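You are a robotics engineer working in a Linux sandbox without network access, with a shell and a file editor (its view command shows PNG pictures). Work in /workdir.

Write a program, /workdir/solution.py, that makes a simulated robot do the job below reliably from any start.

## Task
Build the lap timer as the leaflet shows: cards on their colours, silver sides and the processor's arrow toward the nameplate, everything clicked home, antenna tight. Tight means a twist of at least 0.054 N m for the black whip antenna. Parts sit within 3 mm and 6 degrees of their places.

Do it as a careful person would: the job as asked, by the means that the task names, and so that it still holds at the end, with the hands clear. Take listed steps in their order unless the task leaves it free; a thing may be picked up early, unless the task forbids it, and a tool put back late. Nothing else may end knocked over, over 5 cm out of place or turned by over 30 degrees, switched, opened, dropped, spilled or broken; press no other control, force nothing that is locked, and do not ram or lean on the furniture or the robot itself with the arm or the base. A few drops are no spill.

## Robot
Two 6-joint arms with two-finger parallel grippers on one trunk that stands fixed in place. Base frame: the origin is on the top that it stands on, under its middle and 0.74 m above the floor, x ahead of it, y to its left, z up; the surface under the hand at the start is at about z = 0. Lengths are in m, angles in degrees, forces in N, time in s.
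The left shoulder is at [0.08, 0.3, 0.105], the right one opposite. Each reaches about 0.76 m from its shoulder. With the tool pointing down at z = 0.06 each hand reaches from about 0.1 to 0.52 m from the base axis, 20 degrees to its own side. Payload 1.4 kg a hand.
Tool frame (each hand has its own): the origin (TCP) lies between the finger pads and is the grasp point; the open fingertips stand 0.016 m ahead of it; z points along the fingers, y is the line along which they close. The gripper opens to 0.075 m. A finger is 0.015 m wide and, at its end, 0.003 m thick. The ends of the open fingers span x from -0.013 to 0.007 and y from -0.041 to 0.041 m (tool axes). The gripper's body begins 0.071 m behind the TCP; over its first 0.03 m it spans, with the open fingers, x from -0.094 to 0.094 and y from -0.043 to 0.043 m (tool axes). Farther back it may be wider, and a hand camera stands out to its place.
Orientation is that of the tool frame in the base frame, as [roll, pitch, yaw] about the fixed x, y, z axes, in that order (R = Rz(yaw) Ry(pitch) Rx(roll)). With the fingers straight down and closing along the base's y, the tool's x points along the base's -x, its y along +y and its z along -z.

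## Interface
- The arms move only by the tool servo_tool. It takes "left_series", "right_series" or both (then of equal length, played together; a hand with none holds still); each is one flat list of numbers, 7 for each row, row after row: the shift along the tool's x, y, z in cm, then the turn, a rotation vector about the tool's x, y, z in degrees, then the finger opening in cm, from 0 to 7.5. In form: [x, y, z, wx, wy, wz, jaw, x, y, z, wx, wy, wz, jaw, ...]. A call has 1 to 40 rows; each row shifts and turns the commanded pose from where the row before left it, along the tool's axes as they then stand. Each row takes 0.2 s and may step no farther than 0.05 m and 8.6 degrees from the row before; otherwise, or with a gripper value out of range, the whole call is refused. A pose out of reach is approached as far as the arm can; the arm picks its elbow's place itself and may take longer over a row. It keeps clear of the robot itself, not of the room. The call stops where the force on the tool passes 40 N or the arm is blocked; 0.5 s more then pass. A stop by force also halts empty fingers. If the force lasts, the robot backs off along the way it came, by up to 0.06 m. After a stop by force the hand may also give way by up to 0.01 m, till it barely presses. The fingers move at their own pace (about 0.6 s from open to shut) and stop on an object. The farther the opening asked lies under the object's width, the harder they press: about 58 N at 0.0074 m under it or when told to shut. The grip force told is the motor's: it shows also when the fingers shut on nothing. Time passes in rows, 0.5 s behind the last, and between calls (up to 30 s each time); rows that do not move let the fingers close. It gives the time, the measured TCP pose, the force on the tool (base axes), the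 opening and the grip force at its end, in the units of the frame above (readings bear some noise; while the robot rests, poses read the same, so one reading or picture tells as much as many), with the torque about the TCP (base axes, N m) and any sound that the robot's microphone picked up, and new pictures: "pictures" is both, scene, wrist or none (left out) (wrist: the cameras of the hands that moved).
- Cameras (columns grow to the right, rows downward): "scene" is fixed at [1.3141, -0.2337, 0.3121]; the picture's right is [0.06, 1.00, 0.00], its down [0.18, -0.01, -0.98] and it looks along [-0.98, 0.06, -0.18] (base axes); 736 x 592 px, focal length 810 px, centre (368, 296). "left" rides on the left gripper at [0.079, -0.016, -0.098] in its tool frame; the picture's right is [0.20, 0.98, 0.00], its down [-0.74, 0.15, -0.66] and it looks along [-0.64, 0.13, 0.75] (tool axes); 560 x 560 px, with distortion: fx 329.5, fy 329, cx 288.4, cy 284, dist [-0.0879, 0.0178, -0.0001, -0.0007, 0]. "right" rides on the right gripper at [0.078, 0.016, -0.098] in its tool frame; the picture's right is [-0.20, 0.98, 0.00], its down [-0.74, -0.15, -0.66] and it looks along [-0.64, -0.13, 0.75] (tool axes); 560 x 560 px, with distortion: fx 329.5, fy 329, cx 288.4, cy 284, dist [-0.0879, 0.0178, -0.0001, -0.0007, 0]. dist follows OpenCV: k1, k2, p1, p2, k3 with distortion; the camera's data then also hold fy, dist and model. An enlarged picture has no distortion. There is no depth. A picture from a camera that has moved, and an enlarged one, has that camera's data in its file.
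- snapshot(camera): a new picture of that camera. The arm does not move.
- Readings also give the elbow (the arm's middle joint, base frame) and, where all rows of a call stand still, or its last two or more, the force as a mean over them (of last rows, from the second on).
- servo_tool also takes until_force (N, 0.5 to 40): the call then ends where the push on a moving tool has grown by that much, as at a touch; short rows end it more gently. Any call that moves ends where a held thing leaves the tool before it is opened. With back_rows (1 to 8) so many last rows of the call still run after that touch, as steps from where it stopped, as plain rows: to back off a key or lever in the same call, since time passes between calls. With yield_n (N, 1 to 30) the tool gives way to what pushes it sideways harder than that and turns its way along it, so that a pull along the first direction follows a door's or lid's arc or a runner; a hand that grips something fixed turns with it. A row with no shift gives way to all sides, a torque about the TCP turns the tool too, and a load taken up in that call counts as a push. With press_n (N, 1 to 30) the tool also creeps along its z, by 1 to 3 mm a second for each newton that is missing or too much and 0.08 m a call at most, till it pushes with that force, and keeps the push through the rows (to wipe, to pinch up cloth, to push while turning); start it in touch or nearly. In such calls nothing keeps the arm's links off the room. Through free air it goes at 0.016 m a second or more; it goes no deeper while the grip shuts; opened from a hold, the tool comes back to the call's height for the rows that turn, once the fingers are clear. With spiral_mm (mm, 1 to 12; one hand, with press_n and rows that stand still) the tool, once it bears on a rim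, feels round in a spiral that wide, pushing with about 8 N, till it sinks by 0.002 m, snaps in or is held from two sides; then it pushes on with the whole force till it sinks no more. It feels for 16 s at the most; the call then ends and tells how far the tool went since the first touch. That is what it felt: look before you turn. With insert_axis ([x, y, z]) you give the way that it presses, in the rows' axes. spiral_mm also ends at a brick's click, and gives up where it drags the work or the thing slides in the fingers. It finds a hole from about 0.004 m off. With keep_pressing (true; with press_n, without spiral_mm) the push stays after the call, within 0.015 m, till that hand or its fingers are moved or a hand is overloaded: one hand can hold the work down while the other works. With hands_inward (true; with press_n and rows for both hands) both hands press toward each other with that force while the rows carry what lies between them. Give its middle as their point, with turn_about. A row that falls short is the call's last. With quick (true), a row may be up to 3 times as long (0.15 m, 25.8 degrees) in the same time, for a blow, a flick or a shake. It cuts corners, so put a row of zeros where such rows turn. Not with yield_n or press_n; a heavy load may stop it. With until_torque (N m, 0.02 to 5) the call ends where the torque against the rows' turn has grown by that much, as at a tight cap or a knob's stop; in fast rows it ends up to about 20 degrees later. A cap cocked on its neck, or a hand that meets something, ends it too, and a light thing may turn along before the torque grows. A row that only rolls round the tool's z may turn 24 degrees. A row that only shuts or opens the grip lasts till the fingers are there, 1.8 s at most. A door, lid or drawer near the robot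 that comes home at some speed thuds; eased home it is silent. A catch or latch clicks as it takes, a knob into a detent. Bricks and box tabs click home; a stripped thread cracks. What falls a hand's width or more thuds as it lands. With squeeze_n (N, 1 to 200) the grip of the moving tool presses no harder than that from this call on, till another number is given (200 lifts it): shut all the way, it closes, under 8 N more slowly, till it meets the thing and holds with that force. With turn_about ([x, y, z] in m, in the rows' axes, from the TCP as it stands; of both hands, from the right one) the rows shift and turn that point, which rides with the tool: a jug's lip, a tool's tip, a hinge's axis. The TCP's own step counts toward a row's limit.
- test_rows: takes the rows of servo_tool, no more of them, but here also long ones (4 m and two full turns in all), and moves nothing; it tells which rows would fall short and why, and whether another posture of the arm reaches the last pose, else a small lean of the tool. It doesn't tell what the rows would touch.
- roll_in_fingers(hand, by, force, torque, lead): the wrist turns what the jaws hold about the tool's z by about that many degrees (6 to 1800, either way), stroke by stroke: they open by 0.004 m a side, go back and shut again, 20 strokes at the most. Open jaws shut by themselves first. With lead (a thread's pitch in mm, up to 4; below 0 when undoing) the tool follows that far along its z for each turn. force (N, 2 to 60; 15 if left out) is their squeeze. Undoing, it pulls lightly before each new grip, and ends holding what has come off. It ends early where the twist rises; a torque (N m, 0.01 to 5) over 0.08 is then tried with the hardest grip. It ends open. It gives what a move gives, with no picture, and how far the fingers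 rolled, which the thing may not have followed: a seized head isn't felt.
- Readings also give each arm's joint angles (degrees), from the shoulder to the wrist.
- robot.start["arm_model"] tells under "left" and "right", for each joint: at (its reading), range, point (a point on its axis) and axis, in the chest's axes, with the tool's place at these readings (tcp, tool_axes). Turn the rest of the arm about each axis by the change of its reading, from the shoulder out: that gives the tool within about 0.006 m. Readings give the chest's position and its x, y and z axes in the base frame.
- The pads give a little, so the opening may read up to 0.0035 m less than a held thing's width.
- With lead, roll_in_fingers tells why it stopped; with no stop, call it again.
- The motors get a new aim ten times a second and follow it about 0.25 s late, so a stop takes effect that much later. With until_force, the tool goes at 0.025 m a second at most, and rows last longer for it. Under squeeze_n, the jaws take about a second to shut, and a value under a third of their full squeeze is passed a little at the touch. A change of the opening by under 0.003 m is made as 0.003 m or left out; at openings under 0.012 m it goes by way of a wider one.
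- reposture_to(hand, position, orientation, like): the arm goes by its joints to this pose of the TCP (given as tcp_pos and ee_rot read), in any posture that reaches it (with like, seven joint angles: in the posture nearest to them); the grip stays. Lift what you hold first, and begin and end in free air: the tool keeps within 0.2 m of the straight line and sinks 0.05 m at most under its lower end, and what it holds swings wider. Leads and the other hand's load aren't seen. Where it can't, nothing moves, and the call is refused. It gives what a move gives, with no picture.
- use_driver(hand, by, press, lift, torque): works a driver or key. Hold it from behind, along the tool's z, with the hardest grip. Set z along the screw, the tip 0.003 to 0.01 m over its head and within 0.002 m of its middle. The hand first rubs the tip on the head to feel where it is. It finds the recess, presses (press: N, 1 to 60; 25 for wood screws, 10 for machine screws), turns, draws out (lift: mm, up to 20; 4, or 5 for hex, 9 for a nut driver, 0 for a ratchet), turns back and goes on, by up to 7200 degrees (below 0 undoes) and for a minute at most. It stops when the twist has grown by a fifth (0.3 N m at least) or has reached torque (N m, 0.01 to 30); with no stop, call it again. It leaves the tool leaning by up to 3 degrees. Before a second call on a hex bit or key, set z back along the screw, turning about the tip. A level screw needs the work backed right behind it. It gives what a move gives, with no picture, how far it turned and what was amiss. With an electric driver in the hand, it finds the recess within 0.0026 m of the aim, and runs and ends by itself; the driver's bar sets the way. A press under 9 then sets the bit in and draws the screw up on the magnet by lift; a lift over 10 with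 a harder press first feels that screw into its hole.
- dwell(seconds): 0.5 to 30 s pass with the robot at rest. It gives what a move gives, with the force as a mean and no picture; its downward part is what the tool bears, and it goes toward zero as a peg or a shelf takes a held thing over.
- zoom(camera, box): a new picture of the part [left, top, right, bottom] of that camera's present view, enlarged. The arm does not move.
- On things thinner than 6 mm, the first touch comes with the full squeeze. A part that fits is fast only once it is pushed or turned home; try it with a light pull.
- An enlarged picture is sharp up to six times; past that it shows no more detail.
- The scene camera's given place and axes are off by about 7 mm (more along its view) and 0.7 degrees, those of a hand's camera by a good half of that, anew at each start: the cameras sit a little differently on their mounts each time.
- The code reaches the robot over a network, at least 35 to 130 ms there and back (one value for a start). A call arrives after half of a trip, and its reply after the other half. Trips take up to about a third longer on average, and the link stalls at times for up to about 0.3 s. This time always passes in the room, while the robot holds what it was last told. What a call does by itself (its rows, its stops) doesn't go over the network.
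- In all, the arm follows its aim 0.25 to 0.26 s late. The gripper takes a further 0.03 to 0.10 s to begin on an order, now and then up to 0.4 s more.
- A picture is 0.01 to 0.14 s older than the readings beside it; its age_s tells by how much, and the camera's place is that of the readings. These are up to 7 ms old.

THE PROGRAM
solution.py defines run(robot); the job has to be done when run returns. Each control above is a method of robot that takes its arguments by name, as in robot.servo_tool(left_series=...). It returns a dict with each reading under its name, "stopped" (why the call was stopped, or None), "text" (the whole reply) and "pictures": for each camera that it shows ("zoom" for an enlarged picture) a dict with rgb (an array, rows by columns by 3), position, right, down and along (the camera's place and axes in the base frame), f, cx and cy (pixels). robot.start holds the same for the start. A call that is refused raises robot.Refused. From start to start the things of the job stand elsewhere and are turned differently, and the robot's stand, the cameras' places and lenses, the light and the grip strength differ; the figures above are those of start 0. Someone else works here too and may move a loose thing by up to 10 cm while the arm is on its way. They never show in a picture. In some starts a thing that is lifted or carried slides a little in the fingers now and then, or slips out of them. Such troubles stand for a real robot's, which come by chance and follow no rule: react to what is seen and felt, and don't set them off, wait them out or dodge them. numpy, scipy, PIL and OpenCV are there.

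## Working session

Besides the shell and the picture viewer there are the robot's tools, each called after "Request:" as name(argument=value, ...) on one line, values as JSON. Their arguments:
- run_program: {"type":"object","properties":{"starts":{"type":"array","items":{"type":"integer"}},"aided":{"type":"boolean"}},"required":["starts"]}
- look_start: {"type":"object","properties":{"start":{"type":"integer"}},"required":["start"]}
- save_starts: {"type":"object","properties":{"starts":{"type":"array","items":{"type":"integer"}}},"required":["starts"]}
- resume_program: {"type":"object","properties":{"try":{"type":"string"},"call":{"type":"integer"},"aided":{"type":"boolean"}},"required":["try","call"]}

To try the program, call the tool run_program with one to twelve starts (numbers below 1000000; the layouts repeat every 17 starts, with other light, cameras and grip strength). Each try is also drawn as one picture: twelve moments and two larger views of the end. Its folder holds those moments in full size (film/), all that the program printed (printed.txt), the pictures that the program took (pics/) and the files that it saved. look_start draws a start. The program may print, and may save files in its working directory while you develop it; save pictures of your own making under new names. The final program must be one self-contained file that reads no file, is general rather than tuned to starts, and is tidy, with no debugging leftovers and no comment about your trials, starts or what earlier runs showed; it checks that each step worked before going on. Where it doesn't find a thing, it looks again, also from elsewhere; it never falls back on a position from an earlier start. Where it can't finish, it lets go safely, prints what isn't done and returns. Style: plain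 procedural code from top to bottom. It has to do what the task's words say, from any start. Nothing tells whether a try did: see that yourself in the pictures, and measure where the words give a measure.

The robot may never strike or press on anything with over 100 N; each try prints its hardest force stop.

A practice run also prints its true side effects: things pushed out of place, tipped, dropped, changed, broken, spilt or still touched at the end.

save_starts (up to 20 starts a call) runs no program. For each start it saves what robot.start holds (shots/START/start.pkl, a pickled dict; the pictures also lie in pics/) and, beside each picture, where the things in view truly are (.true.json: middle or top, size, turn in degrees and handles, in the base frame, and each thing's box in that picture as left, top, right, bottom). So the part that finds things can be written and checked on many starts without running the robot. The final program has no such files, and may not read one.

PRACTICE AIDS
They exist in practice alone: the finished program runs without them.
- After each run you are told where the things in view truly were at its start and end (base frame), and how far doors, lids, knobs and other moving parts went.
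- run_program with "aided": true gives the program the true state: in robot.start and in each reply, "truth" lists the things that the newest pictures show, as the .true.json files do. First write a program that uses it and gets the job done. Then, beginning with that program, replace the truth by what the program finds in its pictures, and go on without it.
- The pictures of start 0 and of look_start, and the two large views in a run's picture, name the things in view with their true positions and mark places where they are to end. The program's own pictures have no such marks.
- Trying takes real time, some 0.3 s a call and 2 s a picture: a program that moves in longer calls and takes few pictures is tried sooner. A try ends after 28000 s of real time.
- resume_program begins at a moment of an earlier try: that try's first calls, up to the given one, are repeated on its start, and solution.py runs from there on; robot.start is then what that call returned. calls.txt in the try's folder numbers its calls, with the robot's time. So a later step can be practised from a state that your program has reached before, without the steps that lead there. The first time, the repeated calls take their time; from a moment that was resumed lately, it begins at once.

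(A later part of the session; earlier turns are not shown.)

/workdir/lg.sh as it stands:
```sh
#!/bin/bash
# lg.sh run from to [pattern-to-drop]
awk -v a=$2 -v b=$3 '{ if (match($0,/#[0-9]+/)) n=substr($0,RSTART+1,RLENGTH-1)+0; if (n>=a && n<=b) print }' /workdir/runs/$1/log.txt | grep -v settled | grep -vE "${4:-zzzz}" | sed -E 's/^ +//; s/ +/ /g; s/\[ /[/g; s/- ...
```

View /workdir/runs/034_start64/film.png

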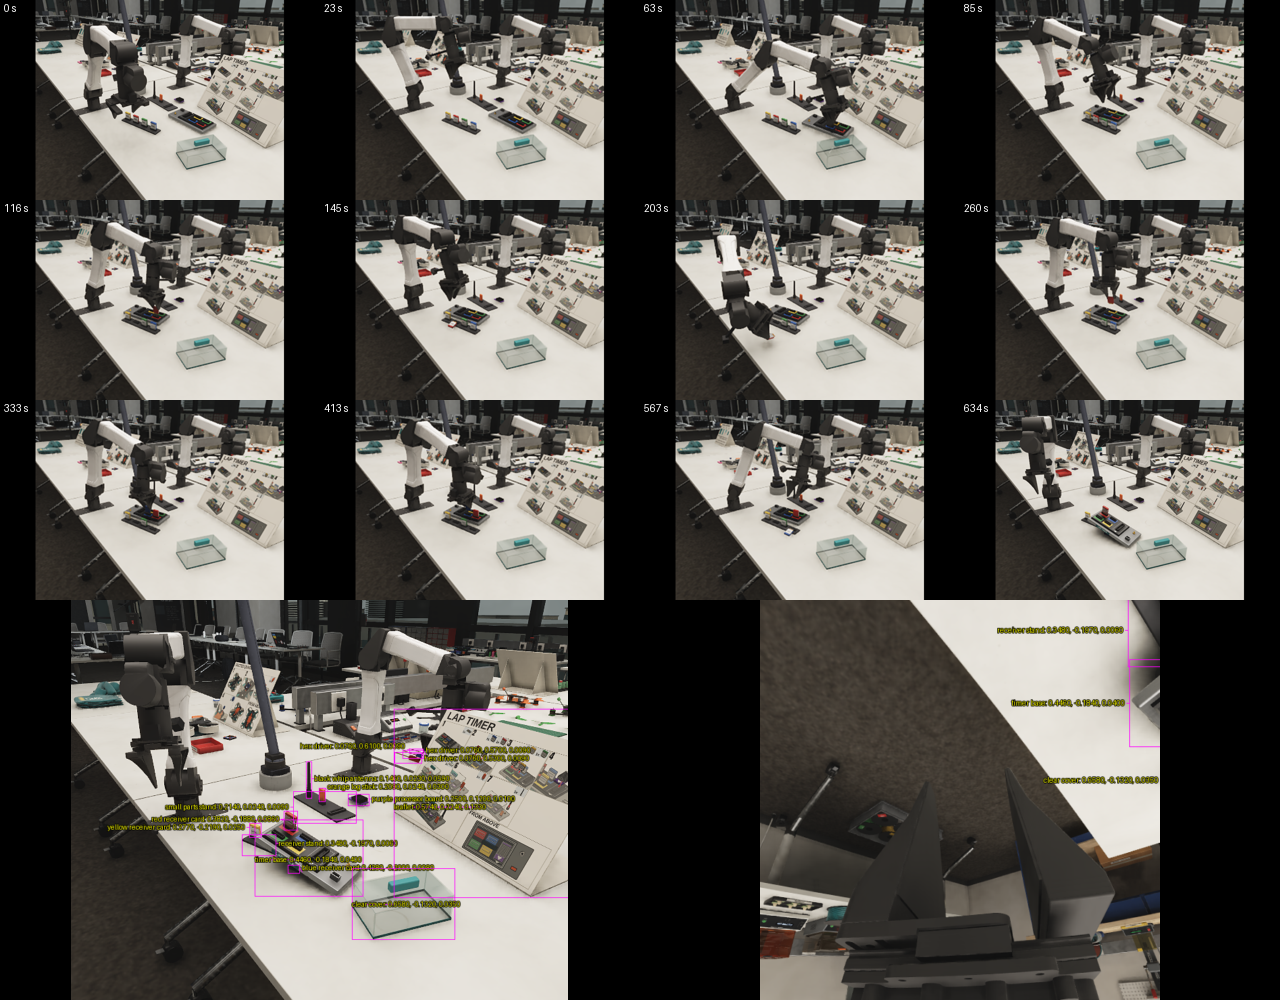

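```bash
cd /workdir; ./lg.sh 034_start64 266 425 '>travel|>let_go' | cut -c1-175
```

```text
#266 t289 2r [-4.5 0.7 -34.8 -5.9 0.6 0.8] j44 -> (364,-116,119 h111 s171) g44.1 F[1.5 0.4 -1.7] Mz0.04 sl16 
#267 t296 31r [-29.9 -132.9 -7.8 -7.9 -0.8 -177.3] j44 -> (426,-181,136 h-70 s171) g44.1 F[-3.4 -0.5 -1.3] Mz-0.09 sl14 
#268 t297 2r [4.8 2.6 41.8 -6.9 0.2 0.4] j44 -> (428,-180,95 h-70 s174) g44.1 F[4.3 1.6 0.4] Mz0.00 sl14 
#269 t298 2r [1.3 0.9 0.5 -0.1 0.2 0.3] j44 -> (428,-180,94 h-70 s174) g44.1 F[-1.7 -0.2 -0.7] Mz-0.02 sl14 
#270 look card stand d5 dr1.00 q 0.87 OK [-2.4 0.7 -1.6 -0.2 0.2 0 ] | err [-1.7 0.2 -0.7] yaw 1.4 tilt 0.0/0
#271 look blue card d2 dr0.15 q 0.95 OK [-0.2 0.2 0.2 0.3 0 0 ] | err [-2.6 1.8 0.1] yaw 1.4 tilt 0.3/0
#272 t299 4r [-2.1 2.6 24.1 0 -0.3 0.2] j44 -> (424,-180,68 h-71 s174) g44.1 F[2.5 1.2 1.1] Mz0.02 sl20 
#273 look blue card d1 dr0.26 q 0.96 OK [0.1 1.8 0.4 -0.1 -0.2 0 ] | err [-2.7 1.9 0.3] yaw 1.4 tilt 0.3/0
>close_in blue card 
#274 t301 4r [-5.9 -1.6 19.3 0.5 -0.2 -0.1] j44 -> (424,-172,54 h-71 s174) g44.1 F[0.5 -0.5 0.1] Mz0.04 sl24 
#275 look blue card d1 dr0.24 q 0.95 OK [0 0.4 -0.5 0.1 0 0.1] | err [-2.7 1.8 0.1] yaw 1.5 tilt 0.4/0
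#276 t302 2r [0.1 0.8 5.7 -0.5 -0.1 0 ] j44 -> (422,-172,48 h-71 s174) g44.1 F[0.5 0.2 0.6] Mz0.03 sl24 
#277 look blue card d1 dr0.18 q 0.95 OK [0.4 0 0 -0.1 0.1 0 ] | err [-2.6 1.9 0.1] yaw 1.5 tilt 0.3/0
#278 t303 1r [0 0 0 0 0 0] j0 -> (422,-172,47 h-71 s174) g27.0 F[1.6 0.6 1.1] Mz0.00 sl24 
>lift blue card 
#279 t305 5r [-1.7 -0.1 -15.9 0 0 0 ] j0 -> (421,-172,58 h-71 s174) g27.0 F[1.5 -0.4 -0.5] Mz0.03 sl21 
#280 t306 3r [-1.6 0 -14.9 0 0 0 ] j0 -> (421,-173,74 h-71 s174) g27.0 F[0.3 0.2 -1.1] Mz0.00 sl18 
#281 look blue card d2 dr0.28 q 0.76 OK [-0.9 0.5 1.8 0.6 0.1 0 ] | inbase est [-100.7 94.6 53.1] true [-101 91.3 51 ] yaw 176.7/176.0 tilt 0.8/1
>plan_move blue card 
grasp [0.3 0.1 37.2] lean 7 z[0 1.3 -9.9] w28 -> base (-24,19,24 h0 s0)
>put blue card 
#282 t308 4r [-8.7 -4.7 -81.8 12.9 -0.8 -1.3] j0 -> (419,-173,157 h-70 s165) g27.0 F[-4.1 -3.2 -2.7] Mz0.08 sl18 
#283 t316 40r [45.8 121 -8.6 8 6 153.6] j0 -> (313,-137,149 h135 s171) g27.0 F[2.4 0.6 1.2] Mz0.05 sl12 
#284 t318 6r [-0.8 6.9 1.3 1.1 -1.8 22.9] j0 -> (319,-135,148 h112 s170) g27.0 F[-4.9 -2.5 -3.4] Mz-0.03 sl12 
#285 t319 2r [6 -0.5 30.6 6 -0.9 -0.9] j0 -> (320,-132,117 h112 s171) g27.0 F[-0.3 0.8 1.5] Mz0.02 sl12 
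#286 t320 2r [-1.3 -0.1 0.6 0.2 0.1 0.1] j0 -> (320,-133,117 h112 s170) g27.0 F[-4.2 -1.2 -2.2] Mz-0.06 sl12 
#287 look base d5 dr1.00 q 0.78 OK [-1.6 1.7 2.2 -0.3 0 -0.2] | err [-2.3 0.3 -0.1] yaw 0.6 tilt 0.0/0
#288 look blue card d2 dr0.15 q 0.75 0.75 OK [0 0 0 0 0 0] | inbase est [-23.9 16.6 97.3] true [-24.2 17.9 96 ] yaw 0.2/0.0 tilt 0.5/0
#289 t322 4r [0.6 0 20 0.4 0.4 0.1] j0 -> (321,-135,98 h112 s171) g27.0 F[-0.5 0.7 0.4] Mz0.04 sl16 
#290 look base d1 dr0.24 q 0.79 OK [-0.4 -0.2 0 0 0.2 0 ] | err [-2.3 0.4 -0.1] yaw 0.5 tilt 0.0/0
#290 look blue card d2 dr0.15 q 0.71 0.71 OK [0 0 0.5 1.2 0 0 ] | inbase est [-23.4 19 79.4] true [-23.1 20.7 78 ] yaw -0.4/-1.0 tilt 1.4/0
#291 t324 4r [2.7 0.5 21.5 0 1.4 -0.4] j0 -> (321,-136,77 h112 s172) g27.0 F[-1.6 1.4 2.5] Mz-0.06 sl21 
#292 look base d1 dr0.26 q 0.76 OK [0.1 -0.4 -0.5 0 -0.1 0 ] | err [-2.4 0.5 -0.1] yaw 0.6 tilt 0.0/0
#292 look blue card d2 dr0.15 q 0.70 0.70 OK [0 0 0 0 0 0] | inbase est [-23.6 20 58.4] true [-22.8 21.6 57 ] yaw 0.1/-1.0 tilt 0.1/2
#293 t325 2r [1.8 0.4 5.4 -0.1 -0.1 0.1] j0 -> (321,-136,72 h112 s172) g27.0 F[-0.5 0.5 0.3] Mz-0.02 sl22 
#294 look base d1 dr0.17 q 0.76 OK [0.2 -0.5 0.2 0.1 0.1 0.1] | err [-2.6 0.7 -0.1] yaw 0.6 tilt 0.0/0
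#294 look blue card d2 dr0.15 q 0.65 0.65 OK [0 0 0 0 0 0] | inbase est [-24.1 20.2 53.7] true [-23.7 22 52 ] yaw 0.1/0.0 tilt 0.2/2
#295 t326 2r [1.5 -0.1 1.7 -0.2 -0.1 0.1] j0 -> (320,-134,69 h112 s172) g27.0 F[0.4 0.1 -0.5] Mz0.03 sl22 
#296 look base d1 dr0.17 q 0.76 OK [0.2 -0.9 0.1 0 0 0.1] | err [-2.9 1.1 -0.1] yaw 0.7 tilt 0.0/0
#296 look blue card d2 dr0.15 q 0.68 0.68 OK [0 0 0 0 0 0] | inbase est [-23.2 19.4 50.3] true [-23.1 20.7 49 ] yaw -0.0/-1.0 tilt 0.2/2
#297 t328 2r [0.3 0.8 -0.6 -0.2 -0.1 0 ] j0 -> (320,-135,68 h112 s172) g27.0 F[-1.1 -1.2 0.2] Mz0.04 sl22 
#298 look base d1 dr0.16 q 0.76 OK [0.2 0.2 0 0 0 0 ] | err [-3 1 -0.1] yaw 0.7 tilt 0.0/0
#298 look blue card d2 dr0.15 q 0.71 0.71 OK [0 0 0 0 0 0] | inbase est [-23 19.2 49.3] true [-23.1 20.7 48 ] yaw -0.0/-1.0 tilt 0.4/2
#299 t329 2r [0 0.9 -1.6 -0.4 -0.1 0 ] j0 -> (320,-134,69 h113 s172) g27.0 F[-0.2 -0.6 -0.7] Mz0.01 sl22 
#300 look base d1 dr0.16 q 0.77 OK [-0.6 0.4 0.1 0 0 -0.1] | err [-2.6 0.9 -0.1] yaw 0.7 tilt 0.0/0
#300 look blue card d2 dr0.15 q 0.70 0.71 OK [0 -0.8 0.6 -0.3 0 -0.1] | inbase est [-23.1 17.5 50.2] true [-22.6 19.4 48 ] yaw 0.1/-1.0 tilt 0.4/2
#301 t331 2r [-1.5 0.7 -0.4 -0.2 -0.3 0.1] j0 -> (320,-134,69 h112 s172) g27.0 F[-0.7 -1.2 -0.8] Mz0.02 sl21 
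#302 look base d1 dr0.16 q 0.77 OK [0.1 0.3 -0.1 0 0 0 ] | err [-2.6 0.7 -0.1] yaw 0.6 tilt 0.0/0
#302 look blue card d2 dr0.15 q 0.72 0.72 OK [0 0 0 0 0 0] | inbase est [-23.3 17.5 50.5] true [-23.5 19.7 48 ] yaw -0.2/-1.0 tilt 0.3/2
#303 t332 2r [-1.5 0.7 -0.1 -0.3 -0.2 -0.2] j0 -> (320,-134,69 h112 s172) g27.0 F[-0.4 0.1 -0.4] Mz-0.01 sl21 
#304 look base d1 dr0.16 q 0.77 OK [0 0.4 0.2 0 0 0 ] | err [-2.6 0.5 -0.1] yaw 0.6 tilt 0.0/0
#304 look blue card d2 dr0.15 q 0.74 0.74 OK [0 0 0 0 0 0] | inbase est [-23.3 17.5 50.6] true [-23.5 19.7 48 ] yaw -0.1/-1.0 tilt 0.3/2
#305 t333 2r [-1.5 0.6 -0.1 -0.2 -0.1 -0.1] j0 -> (322,-135,70 h112 s172) g27.0 F[0.9 0.7 0.3] Mz-0.05 sl22 
#306 look base d1 dr0.16 q 0.77 OK [-0.6 0.8 -0.2 0 0 -0.2] | err [-2.2 0.3 -0.1] yaw 0.5 tilt 0.0/0
#306 look blue card d2 dr0.15 q 0.67 0.67 OK [0 0 0 0 0 0] | inbase est [-24.6 17.5 51.7] true [-24.4 20.1 50 ] yaw 0.1/-1.0 tilt 0.3/2
#307 t335 2r [-1.3 -0.5 1.1 0.3 -0.2 0.1] j0 -> (323,-136,70 h112 s172) g27.0 F[-0.4 0.3 0.3] Mz0.00 sl22 
#308 look base d1 dr0.16 q 0.78 OK [0.4 0 -0.1 0 0 0 ] | err [-2.4 0.2 -0.1] yaw 0.5 tilt 0.0/0
#308 look blue card d2 dr0.15 q 0.69 0.69 OK [0 0 0 0 0 0] | inbase est [-25.4 18.9 52.1] true [-25 21.4 50 ] yaw 0.0/-1.0 tilt 0.5/2
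#309 t336 2r [0.1 -1.3 1.3 0.4 -0.2 -0.1] j0 -> (324,-137,70 h112 s171) g27.0 F[0.2 0.7 -0.4] Mz-0.03 sl22 
#310 look base d1 dr0.16 q 0.78 OK [0.2 -0.1 0.2 0 0 0 ] | err [-2.4 0.2 -0.1] yaw 0.5 tilt 0.0/0
#310 look blue card d2 dr0.15 q 0.66 0.66 OK [0 0 0 0 0 0] | inbase est [-25.8 20.8 51.9] true [-25.2 23.6 50 ] yaw -0.0/-1.0 tilt 0.6/2
PRINT blue card: cannot line the blue card up
>back_off 
#311 t338 5r [-3 0.2 -19.8 0 0 0 ] j0 -> (324,-137,86 h112 s171) g27.0 F[-0.6 0.8 -2.1] Mz-0.03 sl19 
>move_part ('blue card', True) @311
>plan_move blue card 
grasp [0.3 1.5 36.1] lean 6 z[0 1.1 -9.9] w28 -> base (-24,19,24 h0 s0)
>put blue card 
#312 t340 5r [-11 -55.7 -49.4 -4.2 0.7 0.7] j0 -> (274,-164,138 h112 s171) g27.0 F[4.3 3.3 3.3] Mz-0.06 sl12 
#313 t341 5r [10.3 54.3 21.1 4.3 -0.1 -0.6] j0 -> (320,-136,117 h112 s171) g27.0 F[-2 -2.2 -1.6] Mz-0.02 sl12 
#314 t342 2r [-1 2.8 -0.2 0.1 0.2 0.1] j0 -> (324,-135,118 h112 s172) g27.0 F[-1.6 -0.1 -1 ] Mz-0.01 sl12 
#315 look base d5 dr0.93 q 0.83 OK [0.2 -0.4 0.1 -0.3 -0.2 0.1] | err [-2.3 0.1 -0.1] yaw 0.5 tilt 0.0/0
#316 look blue card d2 dr0.15 q 0.81 OK [0 0 0 0 0 0] | inbase est [-26.7 18.4 99.9] true [-26.3 20.8 98 ] yaw -0.1/-1.0 tilt 0.5/2
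#317 t344 4r [2.5 -2.6 22.3 0.4 0.3 -0.1] j0 -> (322,-136,95 h112 s172) g27.0 F[1.4 0.9 0.6] Mz-0.05 sl17 
#318 look base d1 dr0.25 q 0.81 OK [-0.1 -0.3 -0.2 0.1 0.2 -0.1] | err [-2.4 0.2 -0.1] yaw 0.5 tilt 0.0/0
#318 look blue card d2 dr0.15 q 0.73 0.73 OK [0 0 0 0 0 0] | inbase est [-24.3 19.4 76.5] true [-23.7 22 74 ] yaw -0.1/-1.0 tilt 0.2/2
#319 t346 4r [3.1 -0.4 18.5 -0.2 0 -0.1] j0 -> (321,-136,79 h112 s172) g27.0 F[-4.4 -1.4 -1.1] Mz0.00 sl21 
#320 look base d1 dr0.22 q 0.80 OK [0.1 0 -0.3 0.1 -0.1 0 ] | err [-2.4 0.2 -0.1] yaw 0.5 tilt 0.0/0
#320 look blue card d2 dr0.15 q 0.71 0.71 OK [0 0 0 0 0 0] | inbase est [-24.1 19.5 60.8] true [-23.7 22 58 ] yaw 0.2/0.0 tilt 0.3/2
#321 t347 2r [1.7 0 7.8 0.2 -0.3 0.2] j0 -> (321,-136,71 h112 s172) g27.0 F[0.5 0.3 1.2] Mz0.02 sl22 
#322 look base d1 dr0.19 q 0.79 OK [-0.1 -0.9 0.2 0.1 0.1 0.1] | err [-2.6 0.6 -0.1] yaw 0.6 tilt 0.0/0
#322 look blue card d2 dr0.15 q 0.68 0.68 OK [0 0 0 0 0 0] | inbase est [-24.1 19.9 52.3] true [-23.7 22 50 ] yaw -0.1/-1.0 tilt 0.2/2
#323 t349 2r [1 -0.1 0.3 0.1 -0.2 -0.1] j0 -> (321,-135,70 h112 s172) g27.0 F[0 0.6 0.6] Mz0.03 sl22 
#324 look base d1 dr0.16 q 0.78 OK [0.1 -0.3 0.1 0 0 0.1] | err [-2.7 0.8 -0.1] yaw 0.7 tilt 0.0/0
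#324 look blue card d2 dr0.15 q 0.69 0.69 OK [0 0 0 0 0 0] | inbase est [-24 19.7 52.1] true [-23.7 22 50 ] yaw -0.3/-1.0 tilt 0.2/2
#325 t350 2r [0.9 0.1 1.1 0 -0.2 -0.3] j0 -> (320,-135,69 h113 s172) g27.0 F[-1 -0.8 0.5] Mz0.00 sl22 
#326 look base d1 dr0.17 q 0.78 OK [0.1 0.6 -0.1 0.1 0 0 ] | err [-2.6 0.5 -0.1] yaw 0.7 tilt 0.0/0
#326 look blue card d2 dr0.15 q 0.68 0.68 OK [0 -1 0.5 -1.1 0 -0.1] | inbase est [-23.5 17.6 51.2] true [-23.1 20.7 49 ] yaw -0.1/-1.0 tilt 1.3/4
#327 t352 2r [-1 0.4 0.4 -0.2 -1.3 0 ] j0 -> (320,-135,69 h113 s171) g27.0 F[-0.4 0.9 -1.8] Mz0.01 sl21 
#328 look base d1 dr0.17 q 0.77 OK [-0.2 0.4 0.3 0.1 0 -0.1] | err [-2.5 0.4 -0.1] yaw 0.7 tilt 0.0/0
#328 look blue card d2 dr0.15 q 0.69 0.69 OK [0 0 0 0 0 0] | inbase est [-23.6 17.3 50.8] true [-23.5 19.7 48 ] yaw 0.1/-1.0 tilt 0.5/3
#329 t353 2r [-1.6 0.4 0.2 -0.1 -0.5 0.1] j0 -> (320,-134,69 h113 s171) g27.0 F[-0.8 -0.4 0.1] Mz0.00 sl21 
#330 look base d1 dr0.16 q 0.76 OK [0 -0.1 -0.4 0 0 0 ] | err [-2.5 0.5 -0.1] yaw 0.7 tilt 0.0/0
#330 look blue card d2 dr0.15 q 0.71 0.71 OK [0 0 0 0 0 0] | inbase est [-23.5 17.2 50.8] true [-23.5 19.7 48 ] yaw 0.2/0.0 tilt 0.1/2
#331 t354 2r [-1.8 0.4 0.3 0 -0.1 0.2] j0 -> (320,-135,69 h113 s170) g27.0 F[-1.2 -0.8 -0.1] Mz0.01 sl21 
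#332 look base d1 dr0.16 q 0.76 OK [0.1 0.8 0.4 0.1 0 -0.1] | err [-2.4 0.1 -0.1] yaw 0.6 tilt 0.0/0
#332 look blue card d2 dr0.15 q 0.73 0.73 OK [0 0 0 0 0 0] | inbase est [-23.6 17.1 50.8] true [-23.5 19.7 48 ] yaw 0.3/0.0 tilt 0.1/2
#333 t356 2r [-1.9 0.4 0.3 0 0 0.3] j0 -> (321,-135,69 h113 s170) g27.0 F[0.2 1.7 1.1] Mz0.03 sl21 
#334 look base d1 dr0.16 q 0.75 0.75 OK [-0.4 0.6 -0.1 0 0.1 -0.1] | err [-2.1 -0.1 -0.1] yaw 0.5 tilt 0.0/0
#334 look blue card d2 dr0.15 q 0.74 0.74 OK [0 0 0 0 0 0] | inbase est [-23.6 17.1 50.8] true [-23.5 19.7 48 ] yaw 0.3/0.0 tilt 0.1/2
#335 t357 2r [-1.9 0.4 0.3 0 0 0.3] j0 -> (321,-135,69 h113 s171) g27.0 F[-0.1 2.6 1.3] Mz-0.02 sl21 
#336 look base d1 dr0.16 q 0.76 OK [-0.2 0.4 -0.3 0 0 0 ] | err [-1.9 -0.2 -0.1] yaw 0.5 tilt 0.0/0
#336 look blue card d2 dr0.15 q 0.71 0.71 OK [0 0 0 0 0 0] | inbase est [-23.5 17.2 50.9] true [-23.5 19.7 48 ] yaw 0.3/0.0 tilt 0.1/2
#337 t358 2r [-1.8 0.4 0.3 0 -0.1 0.3] j0 -> (321,-136,69 h112 s171) g27.0 F[-1.4 2.3 0.1] Mz0.01 sl21 
#338 look base d1 dr0.17 q 0.76 OK [0.3 0 0 0 0 0 ] | err [-2 -0.3 -0.1] yaw 0.4 tilt 0.0/0
#338 look blue card d2 dr0.15 q 0.71 0.71 OK [0 0 0 0 0 0] | inbase est [-23.7 17.4 51 ] true [-23.5 19.7 48 ] yaw -0.1/-1.0 tilt 0.5/3
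PRINT blue card: cannot line the blue card up
>back_off 
#339 t361 5r [-3.1 0 -19.8 0 0 0 ] j0 -> (324,-141,85 h112 s170) g27.0 F[-1 -0.3 -1.6] Mz-0.05 sl18 
>move_part ('blue card', False) @339
>plan_move blue card 
grasp [0.2 1.9 35.6] lean 7 z[0 1.3 -9.9] w28 -> card stand (75,0,7 h180 s0)
>put blue card 
#340 t363 7r [-15.6 -52.2 -57.8 -12.7 1.4 2.2] j0 -> (275,-169,141 h109 s164) g27.0 F[1.4 1.2 0.1] Mz-0.03 sl19 
#341 t366 10r [-52.9 133 36.2 7.6 -1.2 1 ] j0 -> (420,-176,137 h108 s168) g27.0 F[-6.9 -1.5 -3.8] Mz-0.03 sl12 
#342 t367 2r [5.4 -0.3 37.3 6.1 0.6 -0.7] j0 -> (423,-177,102 h109 s170) g27.0 F[-8.3 -2.8 -3 ] Mz0.05 sl11 
#343 t368 2r [1.1 0.5 2.2 0 -0.1 0 ] j0 -> (424,-176,100 h109 s170) g27.0 F[-1.7 -0.1 -0.4] Mz0.02 sl11 
#344 look card stand d5 dr1.00 q 0.84 OK [-1.2 1.3 -0.7 0.1 0 0 ] | err [-1.3 0.4 -0.7] yaw 1.4 tilt 0.0/0
#345 look blue card d2 dr0.15 q 0.77 OK [0 0 0 0 0 0] | inbase est [-105.8 92 83.2] true [-105.5 96.2 80 ] yaw -2.9/-4.0 tilt 0.1/2
#346 t370 4r [5.2 -2.9 22.7 0.1 0 0 ] j0 -> (421,-177,74 h109 s171) g27.0 F[2.4 1.3 0.7] Mz-0.01 sl17 
#347 look card stand d1 dr0.27 q 0.83 OK [0.2 -0.2 0.8 -0.2 0 0 ] | err [-1.3 0.5 -0.7] yaw 1.4 tilt 0.0/0
#347 look blue card d2 dr0.15 q 0.68 0.68 OK [0 0 0 0 0 0] | inbase est [-102.3 92.1 56.1] true [-102.4 96.1 54 ] yaw -3.0/-4.0 tilt 0.4/2
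#348 t371 3r [3.9 0.6 12.3 -0.3 -0.2 0.1] j0 -> (422,-175,63 h109 s171) g27.0 F[1 1 0.8] Mz0.06 sl20 
#349 look card stand d1 dr0.20 q 0.81 OK [0 1.4 -0.3 0 0.1 0.2] | err [-1.4 1 -0.7] yaw 1.6 tilt 0.0/0
#349 look blue card d2 dr0.15 q 0.62 0.62 OK [0 0 0 0 0 0] | inbase est [-104.2 91.5 45.3] true [-103.7 95.5 43 ] yaw -2.9/-4.0 tilt 0.5/2
#350 t372 2r [3 -1.1 6.6 0.4 -0.2 -0.2] j0 -> (420,-172,56 h109 s170) g27.0 F[-1.5 -0.8 0.1] Mz0.02 sl22 
#351 look card stand d1 dr0.19 q 0.89 OK [-0.2 -0.1 0 -0.1 0.1 0 ] | err [-1.5 1 -0.7] yaw 1.6 tilt 0.0/0
#351 look blue card d2 dr0.15 q 0.70 0.70 OK [0 0 0 0 0 0] | inbase est [-103.1 88.4 37.8] true [-102.5 92.9 35 ] yaw -2.9/-4.0 tilt 0.3/2
#352 t374 2r [-1.1 0 0.7 0.3 -0.1 -0.1] j0 -> (419,-173,55 h109 s170) g27.0 F[-2.1 -1.5 -1 ] Mz-0.01 sl21 
#353 look card stand d1 dr0.17 q 0.88 OK [0 0.2 0.1 -0.1 0 -0.1] | err [-1.5 1.1 -0.7] yaw 1.5 tilt 0.0/0
#353 look blue card d2 dr0.15 q 0.70 0.70 OK [0 0 0 0 0 0] | inbase est [-102.4 88.8 37.1] true [-102.2 93.8 35 ] yaw -3.0/-4.0 tilt 0.0/2
#354 t375 2r [-0.8 0.7 0.9 0 0 -0.1] j0 -> (420,-173,54 h109 s170) g27.0 F[-5 -0.8 -0.9] Mz-0.01 sl21 
#355 look card stand d1 dr0.16 q 0.89 OK [0.2 -0.7 -0.1 0 0.1 0 ] | err [-1.2 0.8 -0.7] yaw 1.5 tilt 0.0/0
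#355 look blue card d2 dr0.15 q 0.70 0.70 OK [0 0 0 0 0 0] | inbase est [-102.9 89.2 36.4] true [-102.5 92.9 34 ] yaw -3.0/-4.0 tilt 0.1/2
#356 t376 2r [-0.8 0.3 0.3 0 -0.1 0 ] j0 -> (420,-174,54 h109 s170) g27.0 F[-4 -0.6 -0.7] Mz-0.01 sl21 
#357 look card stand d1 dr0.16 q 0.89 OK [-0.1 -0.3 0.3 -0.1 0 -0.1] | err [-1.2 0.7 -0.7] yaw 1.4 tilt 0.0/0
#357 look blue card d2 dr0.15 q 0.69 0.69 OK [0 0 0 0 0 0] | inbase est [-103 89.4 36 ] true [-102.5 92.9 34 ] yaw -3.0/-4.0 tilt 0.1/2
#358 t377 2r [-0.8 0.2 -0.1 0.1 -0.1 0 ] j0 -> (420,-174,53 h109 s170) g27.0 F[-1.8 -1.1 0.1] Mz0.00 sl21 
#359 look card stand d1 dr0.16 q 0.89 OK [0.1 -0.2 0 0 0 -0.1] | err [-1.1 0.6 -0.7] yaw 1.3 tilt 0.0/0
#359 look blue card d2 dr0.15 q 0.69 0.69 OK [0 0 0 0 0 0] | inbase est [-103 89.7 35.8] true [-102.5 92.9 33 ] yaw -3.1/-4.0 tilt 0.2/2
#360 t379 6r [1.7 0.3 13.7 0.1 -0.2 0 ] j0 -> (422,-175,45 h109 s170) g27.0 F[2.7 0.7 3.6] Mz-0.03 sl23 
#361 t381 3r [-1 -0.1 -5.8 0 0 0 ] j0 -> (421,-175,48 h109 s170) g27.0 F[-2.5 -0.7 -0.1] Mz-0.01 sl23 
#362 look card stand d1 dr0.20 q 0.88 OK [-0.1 -0.6 0.1 -0.1 0 -0.2] | err [-2.1 1.4 -0.7] yaw 1.2 tilt 0.0/0
#362 look blue card d2 dr0.15 q 0.67 0.67 OK [0 0 0 0 0 0] | inbase est [-103.8 90.1 29.5] true [-104 94.6 27 ] yaw -3.0/-4.0 tilt 0.1/2
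PRINT blue card: the blue card has not gone in
>back_off 
#363 t382 5r [-3.4 -0.2 -19.7 0 0 0 ] j0 -> (422,-174,65 h109 s170) g27.0 F[-0.4 0.1 -0.9] Mz-0.01 sl18 
>move_part ('blue card', True) @363
>plan_move blue card 
grasp [0.2 1.9 35.6] lean 7 z[0 1.3 -9.9] w28 -> base (-24,19,24 h0 s0)
>put blue card 
#364 t383 2r [-6.7 2.6 -37.6 -5.9 -0.3 1 ] j0 -> (424,-174,103 h108 s169) g27.0 F[0 0.2 -2 ] Mz0.02 sl18 
#365 t385 5r [60.3 -80.6 -63.4 -1.7 1.2 -2.6] j0 -> (322,-139,146 h111 s169) g27.0 F[1.1 -0.5 -0.4] Mz0.08 sl12 
#366 t386 2r [7.2 -0.9 28.4 6.1 -0.5 -1.1] j0 -> (321,-137,118 h112 s170) g27.0 F[-4.3 -3.4 -3.1] Mz0.07 sl11 
#367 t387 2r [-0.1 1.3 1.1 0.3 0.2 -0.2] j0 -> (322,-136,117 h112 s170) g27.0 F[-0.3 -0.9 0.2] Mz-0.01 sl11 
#368 look base d5 dr1.00 q 0.82 OK [-0.4 -1.7 0.4 -0.8 0.1 0.3] | err [-1.9 -0.2 -0.1] yaw 0.6 tilt 0.0/0
#369 look blue card d2 dr0.15 q 0.78 OK [0 1 -1.3 -1.1 -0.1 0 ] | inbase est [-24.1 20.9 97.2] true [-23.7 22 96 ] yaw -0.5/-1.0 tilt 0.4/2
#370 t389 4r [5.5 -0.1 19.1 -0.1 -0.4 -0.5] j0 -> (321,-135,100 h112 s170) g27.0 F[-0.4 -0.3 -0.1] Mz0.03 sl15 
#371 look base d1 dr0.23 q 0.82 OK [-0.1 -0.9 -0.1 0 0.2 0.2] | err [-2.1 0.1 -0.1] yaw 0.8 tilt 0.0/0
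#371 look blue card d2 dr0.15 q 0.69 0.69 OK [0 -0.6 0.8 0.9 0 0 ] | inbase est [-24.6 18.9 80.9] true [-24.1 21 79 ] yaw -0.2/-1.0 tilt 0.6/2
#372 t391 4r [3.6 -0.7 22.8 -0.2 0.6 -0.1] j0 -> (319,-134,75 h113 s170) g27.0 F[0.5 1.1 0.3] Mz-0.02 sl21 
#373 look base d1 dr0.25 q 0.77 OK [-0.1 -0.3 0.2 0.1 0 0 ] | err [-2.1 0.2 -0.1] yaw 0.8 tilt 0.0/0
#373 look blue card d2 dr0.15 q 0.64 0.64 OK [0 0 0 0 0 0] | inbase est [-22.2 18.1 56.5] true [-22.2 20.3 54 ] yaw 0.0/-1.0 tilt 0.5/2
#374 t392 2r [-0.4 1.7 3.8 -0.1 0.5 0 ] j0 -> (321,-134,72 h113 s171) g27.0 F[-0.5 1.1 1.3] Mz0.01 sl21 
#375 look base d1 dr0.17 q 0.78 OK [-0.3 1.3 -0.1 0 0 -0.3] | err [-1.7 -0.3 -0.1] yaw 0.6 tilt 0.0/0
#375 look blue card d2 dr0.15 q 0.71 0.71 OK [0 0 0 0 0 0] | inbase est [-24.5 17.1 53.8] true [-24.4 20.1 52 ] yaw 0.3/0.0 tilt 0.4/2
#376 t393 2r [-1.5 -0.5 2.3 0.4 -0.1 0.2] j0 -> (322,-134,70 h113 s171) g27.0 F[-1 -0.7 0.4] Mz-0.07 sl21 
#377 look base d1 dr0.17 q 0.78 OK [0.2 0 0.2 0 0 0 ] | err [-1.8 -0.3 -0.1] yaw 0.6 tilt 0.0/0
#377 look blue card d2 dr0.15 q 0.71 0.71 OK [0 0 0 0 0 0] | inbase est [-24.4 17.7 51.5] true [-24.4 20.1 49 ] yaw 0.2/0.0 tilt 0.3/2
#378 t395 2r [-1.1 -0.5 0.8 0 -0.3 0.2] j0 -> (321,-135,69 h113 s171) g27.0 F[-2.3 0.4 -0.4] Mz0.00 sl21 
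#379 look base d1 dr0.16 q 0.78 OK [0 0.3 -0.2 0 0 0 ] | err [-1.8 -0.4 -0.1] yaw 0.6 tilt 0.0/0
#379 look blue card d2 dr0.15 q 0.70 0.70 OK [0 0 0 0 0 0] | inbase est [-24.4 17.7 50.8] true [-24.4 20.1 49 ] yaw 0.2/0.0 tilt 0.4/2
#380 t396 2r [-1.2 -0.5 0.2 -0.1 -0.3 0.2] j0 -> (321,-135,69 h112 s171) g27.0 F[0.3 0.8 -0.7] Mz0.03 sl21 
#381 look base d1 dr0.16 q 0.78 OK [0.1 0.2 -0.2 0.1 0 0 ] | err [-1.8 -0.5 -0.1] yaw 0.5 tilt 0.0/0
#381 look blue card d2 dr0.15 q 0.70 0.70 OK [0 0 0 0 0 0] | inbase est [-24.4 17.7 50.9] true [-24.4 20.1 49 ] yaw -0.1/-1.0 tilt 0.4/2
#382 t398 2r [-1.2 -0.5 0.2 -0.2 -0.3 -0.1] j0 -> (322,-135,69 h112 s171) g27.0 F[-0.1 1.6 0.1] Mz-0.03 sl21 
#383 look base d1 dr0.16 q 0.78 OK [-0.1 0.3 0 0.1 0 0 ] | err [-1.7 -0.6 -0.1] yaw 0.5 tilt 0.0/0
#383 look blue card d2 dr0.15 q 0.71 0.71 OK [0 0 0 0 0 0] | inbase est [-24.5 17.7 50.9] true [-24.4 20.1 49 ] yaw -0.1/-1.0 tilt 0.4/2
#384 t399 2r [-1.2 -0.5 0.2 -0.2 -0.3 0 ] j0 -> (322,-135,69 h112 s171) g27.0 F[1.6 1.5 -0.2] Mz-0.01 sl21 
#385 look base d1 dr0.16 q 0.78 OK [0 -0.2 0.2 0 0 0 ] | err [-1.7 -0.5 -0.1] yaw 0.5 tilt 0.0/0
#385 look blue card d2 dr0.15 q 0.71 0.71 OK [0 0 0 0 0 0] | inbase est [-24.4 17.7 50.9] true [-24.4 20.1 49 ] yaw -0.0/-1.0 tilt 0.4/2
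#386 t400 2r [-1.2 -0.5 0.2 -0.1 -0.3 0 ] j0 -> (322,-136,69 h112 s171) g27.0 F[1.3 2.3 0.8] Mz-0.05 sl21 
#387 look base d1 dr0.16 q 0.78 OK [0.1 0.3 -0.1 0 0 0 ] | err [-1.7 -0.7 -0.1] yaw 0.5 tilt 0.0/0
#387 look blue card d2 dr0.15 q 0.69 0.69 OK [0 0 0 0 0 0] | inbase est [-24.3 17.7 50.8] true [-24.4 20.1 49 ] yaw 0.2/0.0 tilt 0.4/3
#388 t402 2r [-1.1 -0.3 0.2 0.2 -0.4 0.1] j0 -> (321,-136,69 h112 s171) g27.0 F[-1.2 2.4 0.1] Mz0.01 sl21 
#389 look base d1 dr0.16 q 0.78 OK [0.2 0.1 0.1 0 -0.1 0 ] | err [-1.8 -0.8 -0.1] yaw 0.5 tilt 0.0/0
#389 look blue card d2 dr0.15 q 0.69 0.69 OK [0 0 0 0 0 0] | inbase est [-24.3 17.8 50.8] true [-24.4 20.1 49 ] yaw 0.1/0.0 tilt 0.4/3
#390 t403 2r [-1.1 -0.3 0.2 0.2 -0.4 0.1] j0 -> (321,-136,69 h112 s170) g27.0 F[1 1.7 -0.4] Mz0.01 sl21 
#391 look base d1 dr0.16 q 0.78 OK [0.1 0 0 0 0 0 ] | err [-1.8 -0.8 -0.1] yaw 0.5 tilt 0.0/0
#391 look blue card d2 dr0.15 q 0.70 0.70 OK [0 0 0 0 0 0] | inbase est [-24.3 17.7 50.8] true [-24.4 20.1 49 ] yaw -0.0/-1.0 tilt 0.4/2
PRINT blue card: cannot line the blue card up
>back_off 
#392 t405 5r [-3.3 0.1 -19.7 0 0 0 ] j0 -> (320,-144,85 h112 s169) g27.0 F[-0.1 0.3 -1.4] Mz0.00 sl18 
>move_part ('blue card', True) @392
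>plan_move blue card 
grasp [0.2 1.4 36.1] lean 8 z[0 1.3 -9.9] w28 -> base (-24,19,24 h0 s0)
>put blue card 
#393 t407 5r [-9.7 -50.4 -50.3 -4.5 1.9 0.6] j0 -> (276,-165,136 h111 s169) g27.0 F[0.8 0.7 0.1] Mz-0.02 sl12 
#394 t408 4r [12.1 52.9 19.6 4.4 0.4 -1 ] j0 -> (320,-137,119 h112 s170) g27.0 F[-4.7 -2.6 -2.4] Mz-0.02 sl11 
#395 t409 2r [-0.5 2.2 1.4 0.1 -0.2 0.1] j0 -> (322,-136,118 h112 s170) g27.0 F[-1.9 -1.4 -0.8] Mz0.02 sl11 
#396 look base d5 dr0.94 q 0.82 OK [-0.3 -1.7 0.1 -0.4 -0.1 0.1] | err [-1.7 -0.4 -0.1] yaw 0.6 tilt 0.0/0
#397 look blue card d2 dr0.15 q 0.79 OK [0 0.5 -0.8 -1 -0.1 0 ] | inbase est [-24.3 19.9 98.2] true [-24.1 21 97 ] yaw -0.1/-1.0 tilt 0.8/2
#398 t411 4r [4.8 -0.2 20.1 0 -0.8 -0.1] j0 -> (323,-135,100 h112 s170) g27.0 F[0.8 -1.5 0.8] Mz0.05 sl15 
#399 look base d1 dr0.23 q 0.82 OK [0.1 -0.6 -0.1 0 0.2 0.2] | err [-2 -0.2 -0.1] yaw 0.7 tilt 0.0/0
#399 look blue card d2 dr0.15 q 0.64 0.64 0.65 0.75 OK [0.2 9.2 0.1 14.7 0.1 0.1] | inbase est [-25.8 25.1 80.3] true [-25.9 21.7 79 ] yaw -0.2/-1.0 tilt 14.4/2
#400 t413 6r [2.3 -2.1 22.2 0.1 14.3 -0.2] j0 -> (321,-134,76 h112 s177) g27.0 F[0.7 0.9 1.9] Mz-0.01 sl24 
#401 look base d1 dr0.47 q 0.70 0.70 OK [0.2 -0.9 -1.2 -0.1 0 -0.2] | err [-2 -0.2 -0.1] yaw 0.7 tilt 0.0/0
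#401 look blue card d2 dr0.15 q 0.74 0.74 OK [0 0 0 0 0 0] | inbase est [-25.1 19.1 57.4] true [-24.9 16 57 ] yaw 0.1/-1.0 tilt 0.9/15
#402 t415 2r [-0.4 -1 4.6 0.1 0.9 0.1] j0 -> (319,-136,70 h112 s176) g27.0 F[-0.1 0.1 1.2] Mz-0.02 sl25 
#403 look base d1 dr0.19 q 0.70 0.70 OK [0 0.2 0 0 0 0 ] | err [-2 -0.3 -0.1] yaw 0.7 tilt 0.0/0
#403 look blue card d2 dr0.15 q 0.74 0.74 OK [0 0 0 0 0 0] | inbase est [-22.7 19.2 52 ] true [-22.7 16.2 52 ] yaw 0.0/-1.0 tilt 0.1/16
#404 t416 2r [0.2 1.2 0.2 -0.1 0 0 ] j0 -> (319,-136,70 h112 s176) g27.0 F[-0.9 0.1 0.9] Mz-0.01 sl25 
#405 look base d1 dr0.16 q 0.70 0.70 OK [0 -0.2 0 0 0 0 ] | err [-2.1 -0.2 -0.1] yaw 0.7 tilt 0.0/0
#405 look blue card d2 dr0.15 q 0.74 0.75 OK [0 0 0 0 0 0] | inbase est [-22.7 19.4 51.9] true [-22.7 16.2 52 ] yaw 0.0/-1.0 tilt 0.2/16
#406 t418 2r [0.3 1.2 1.1 -0.2 0 0 ] j0 -> (321,-135,69 h112 s176) g27.0 F[-1.3 0.4 -0.7] Mz0.03 sl25 
#407 look base d1 dr0.16 q 0.72 0.72 OK [-0.2 0 0.1 0 0 0 ] | err [-2 -0.1 -0.1] yaw 0.7 tilt 0.0/0
#407 look blue card d2 dr0.15 q 0.74 0.73 OK [0 0 0 0 0 0] | inbase est [-23.9 19.4 50.3] true [-23.6 16.6 50 ] yaw 0.0/-1.0 tilt 0.3/16
#408 t420 4r [-0.1 0 6.5 -0.3 0 0 ] j0 -> (322,-134,62 h112 s176) g27.0 F[5.6 2.8 1.1] Mz0.00 sl27 
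#409 look base d1 dr0.18 q 0.71 0.71 OK [0.1 -0.6 0 0 0.1 0 ] | err [-2.2 0.1 -0.1] yaw 0.7 tilt 0.0/0
#409 look blue card d2 dr0.15 q 0.76 OK [0 0 0 0 0 0] | inbase est [-26.3 19.4 43.9] true [-25.9 16.4 44 ] yaw 0.0/-1.0 tilt 0.2/16
>press_home blue card 
#410 t422 8r [0 0 0 0 0 0] j0 {'press_n': 4} -> (322,-134,61 h112 s175) g27.0 F[1.6 0 4.4] Mz0.03 sl28 
#411 t424 8r [0 0 0 0 0 0] j0 {'press_n': 10} -> (321,-134,60 h112 s175) g27.0 F[0.1 -3.3 9.2] Mz0.07 sl29 
#412 t427 8r [0 0 0 0 0 0] j0 {'press_n': 16} -> (321,-135,60 h112 s174) g27.0 F[2.4 -3.2 16.9] Mz0.03 sl29 
#413 t429 8r [0 0 0 0 0 0] j0 {'press_n': 22} -> (321,-135,59 h112 s174) g27.0 F[1.2 -4.9 21.5] Mz0.03 sl29 
#414 t431 8r [0 0 0 0 0 0] j0 {'press_n': 26} -> (321,-136,57 h112 s173) g27.0 F[0 -10 27.2] Mz0.16 sl30 
#415 t433 8r [0 0 0 0 0 0] j0 {'press_n': 29} -> (320,-136,55 h112 s172) g27.0 F[-1.3 -10.2 29.5] Mz0.07 sl30 
#416 t435 8r [0 0 0 0 0 0] j0 {'press_n': 30} -> (320,-136,55 h112 s171) g27.0 F[-2.1 -12.6 31.2] Mz0.20 sl30 
#417 t438 8r [0 0 0 0 0 0] j0 {'press_n': 30} -> (319,-137,54 h112 s171) g27.0 F[-0.7 -13.4 31.6] Mz0.18 sl31 
#418 t440 8r [0 0 0 0 0 0] j0 {'press_n': 1} -> (321,-135,60 h112 s174) g27.0 F[-2.2 -4.6 9.4] Mz0.07 sl29 
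PRINT blue card: the blue card has not clicked
>back_off 
#419 t441 5r [2.1 0.5 -19.9 0 0 0 ] j0 -> (322,-132,67 h113 s175) g27.0 F[-2.4 -0.4 -0.5] Mz0.08 sl27 
>move_part ('blue card', False) @419
>plan_move blue card 
grasp [0 0.7 37.9] lean 6 z[0 -1.1 -9.9] w28 -> card stand (75,0,7 h180 s0)
>put blue card 
#420 t444 5r [-42.6 -44.6 -89.3 -5.2 -2.1 3.4] j0 -> (294,-195,145 h109 s174) g27.0 F[0 1 -1.1] Mz-0.08 sl13 
#421 t446 9r [-23.7 125.9 49.2 4.9 1.3 0.2] j0 -> (421,-173,105 h109 s176) g27.0 F[-9.1 -0.8 -3.6] Mz0.03 sl12 
#422 t447 2r [-0.4 0.4 4.1 0.3 0.4 -0.1] j0 -> (422,-175,102 h109 s176) g27.0 F[-1 -0.2 -0.6] Mz0.01 sl12 
#423 look card stand d5 dr1.00 q 0.84 OK [-0.7 -1.7 -0.4 -0.1 0.1 0.1] | err [-2.1 0.8 -0.7] yaw 1.2 tilt 0.0/0
#424 look blue card d2 dr0.15 q 0.77 OK [0 0 0 0 0 0] | inbase est [-104.5 92.7 83.7] true [-105.8 89.9 83 ] yaw -3.9/-4.0 tilt 0.4/16
#425 t449 4r [-1.6 -2 23.6 0.4 0.1 -0.3] j0 -> (421,-175,77 h109 s176) g27.0 F[0.9 0.8 1.8] Mz-0.03 sl17 
```

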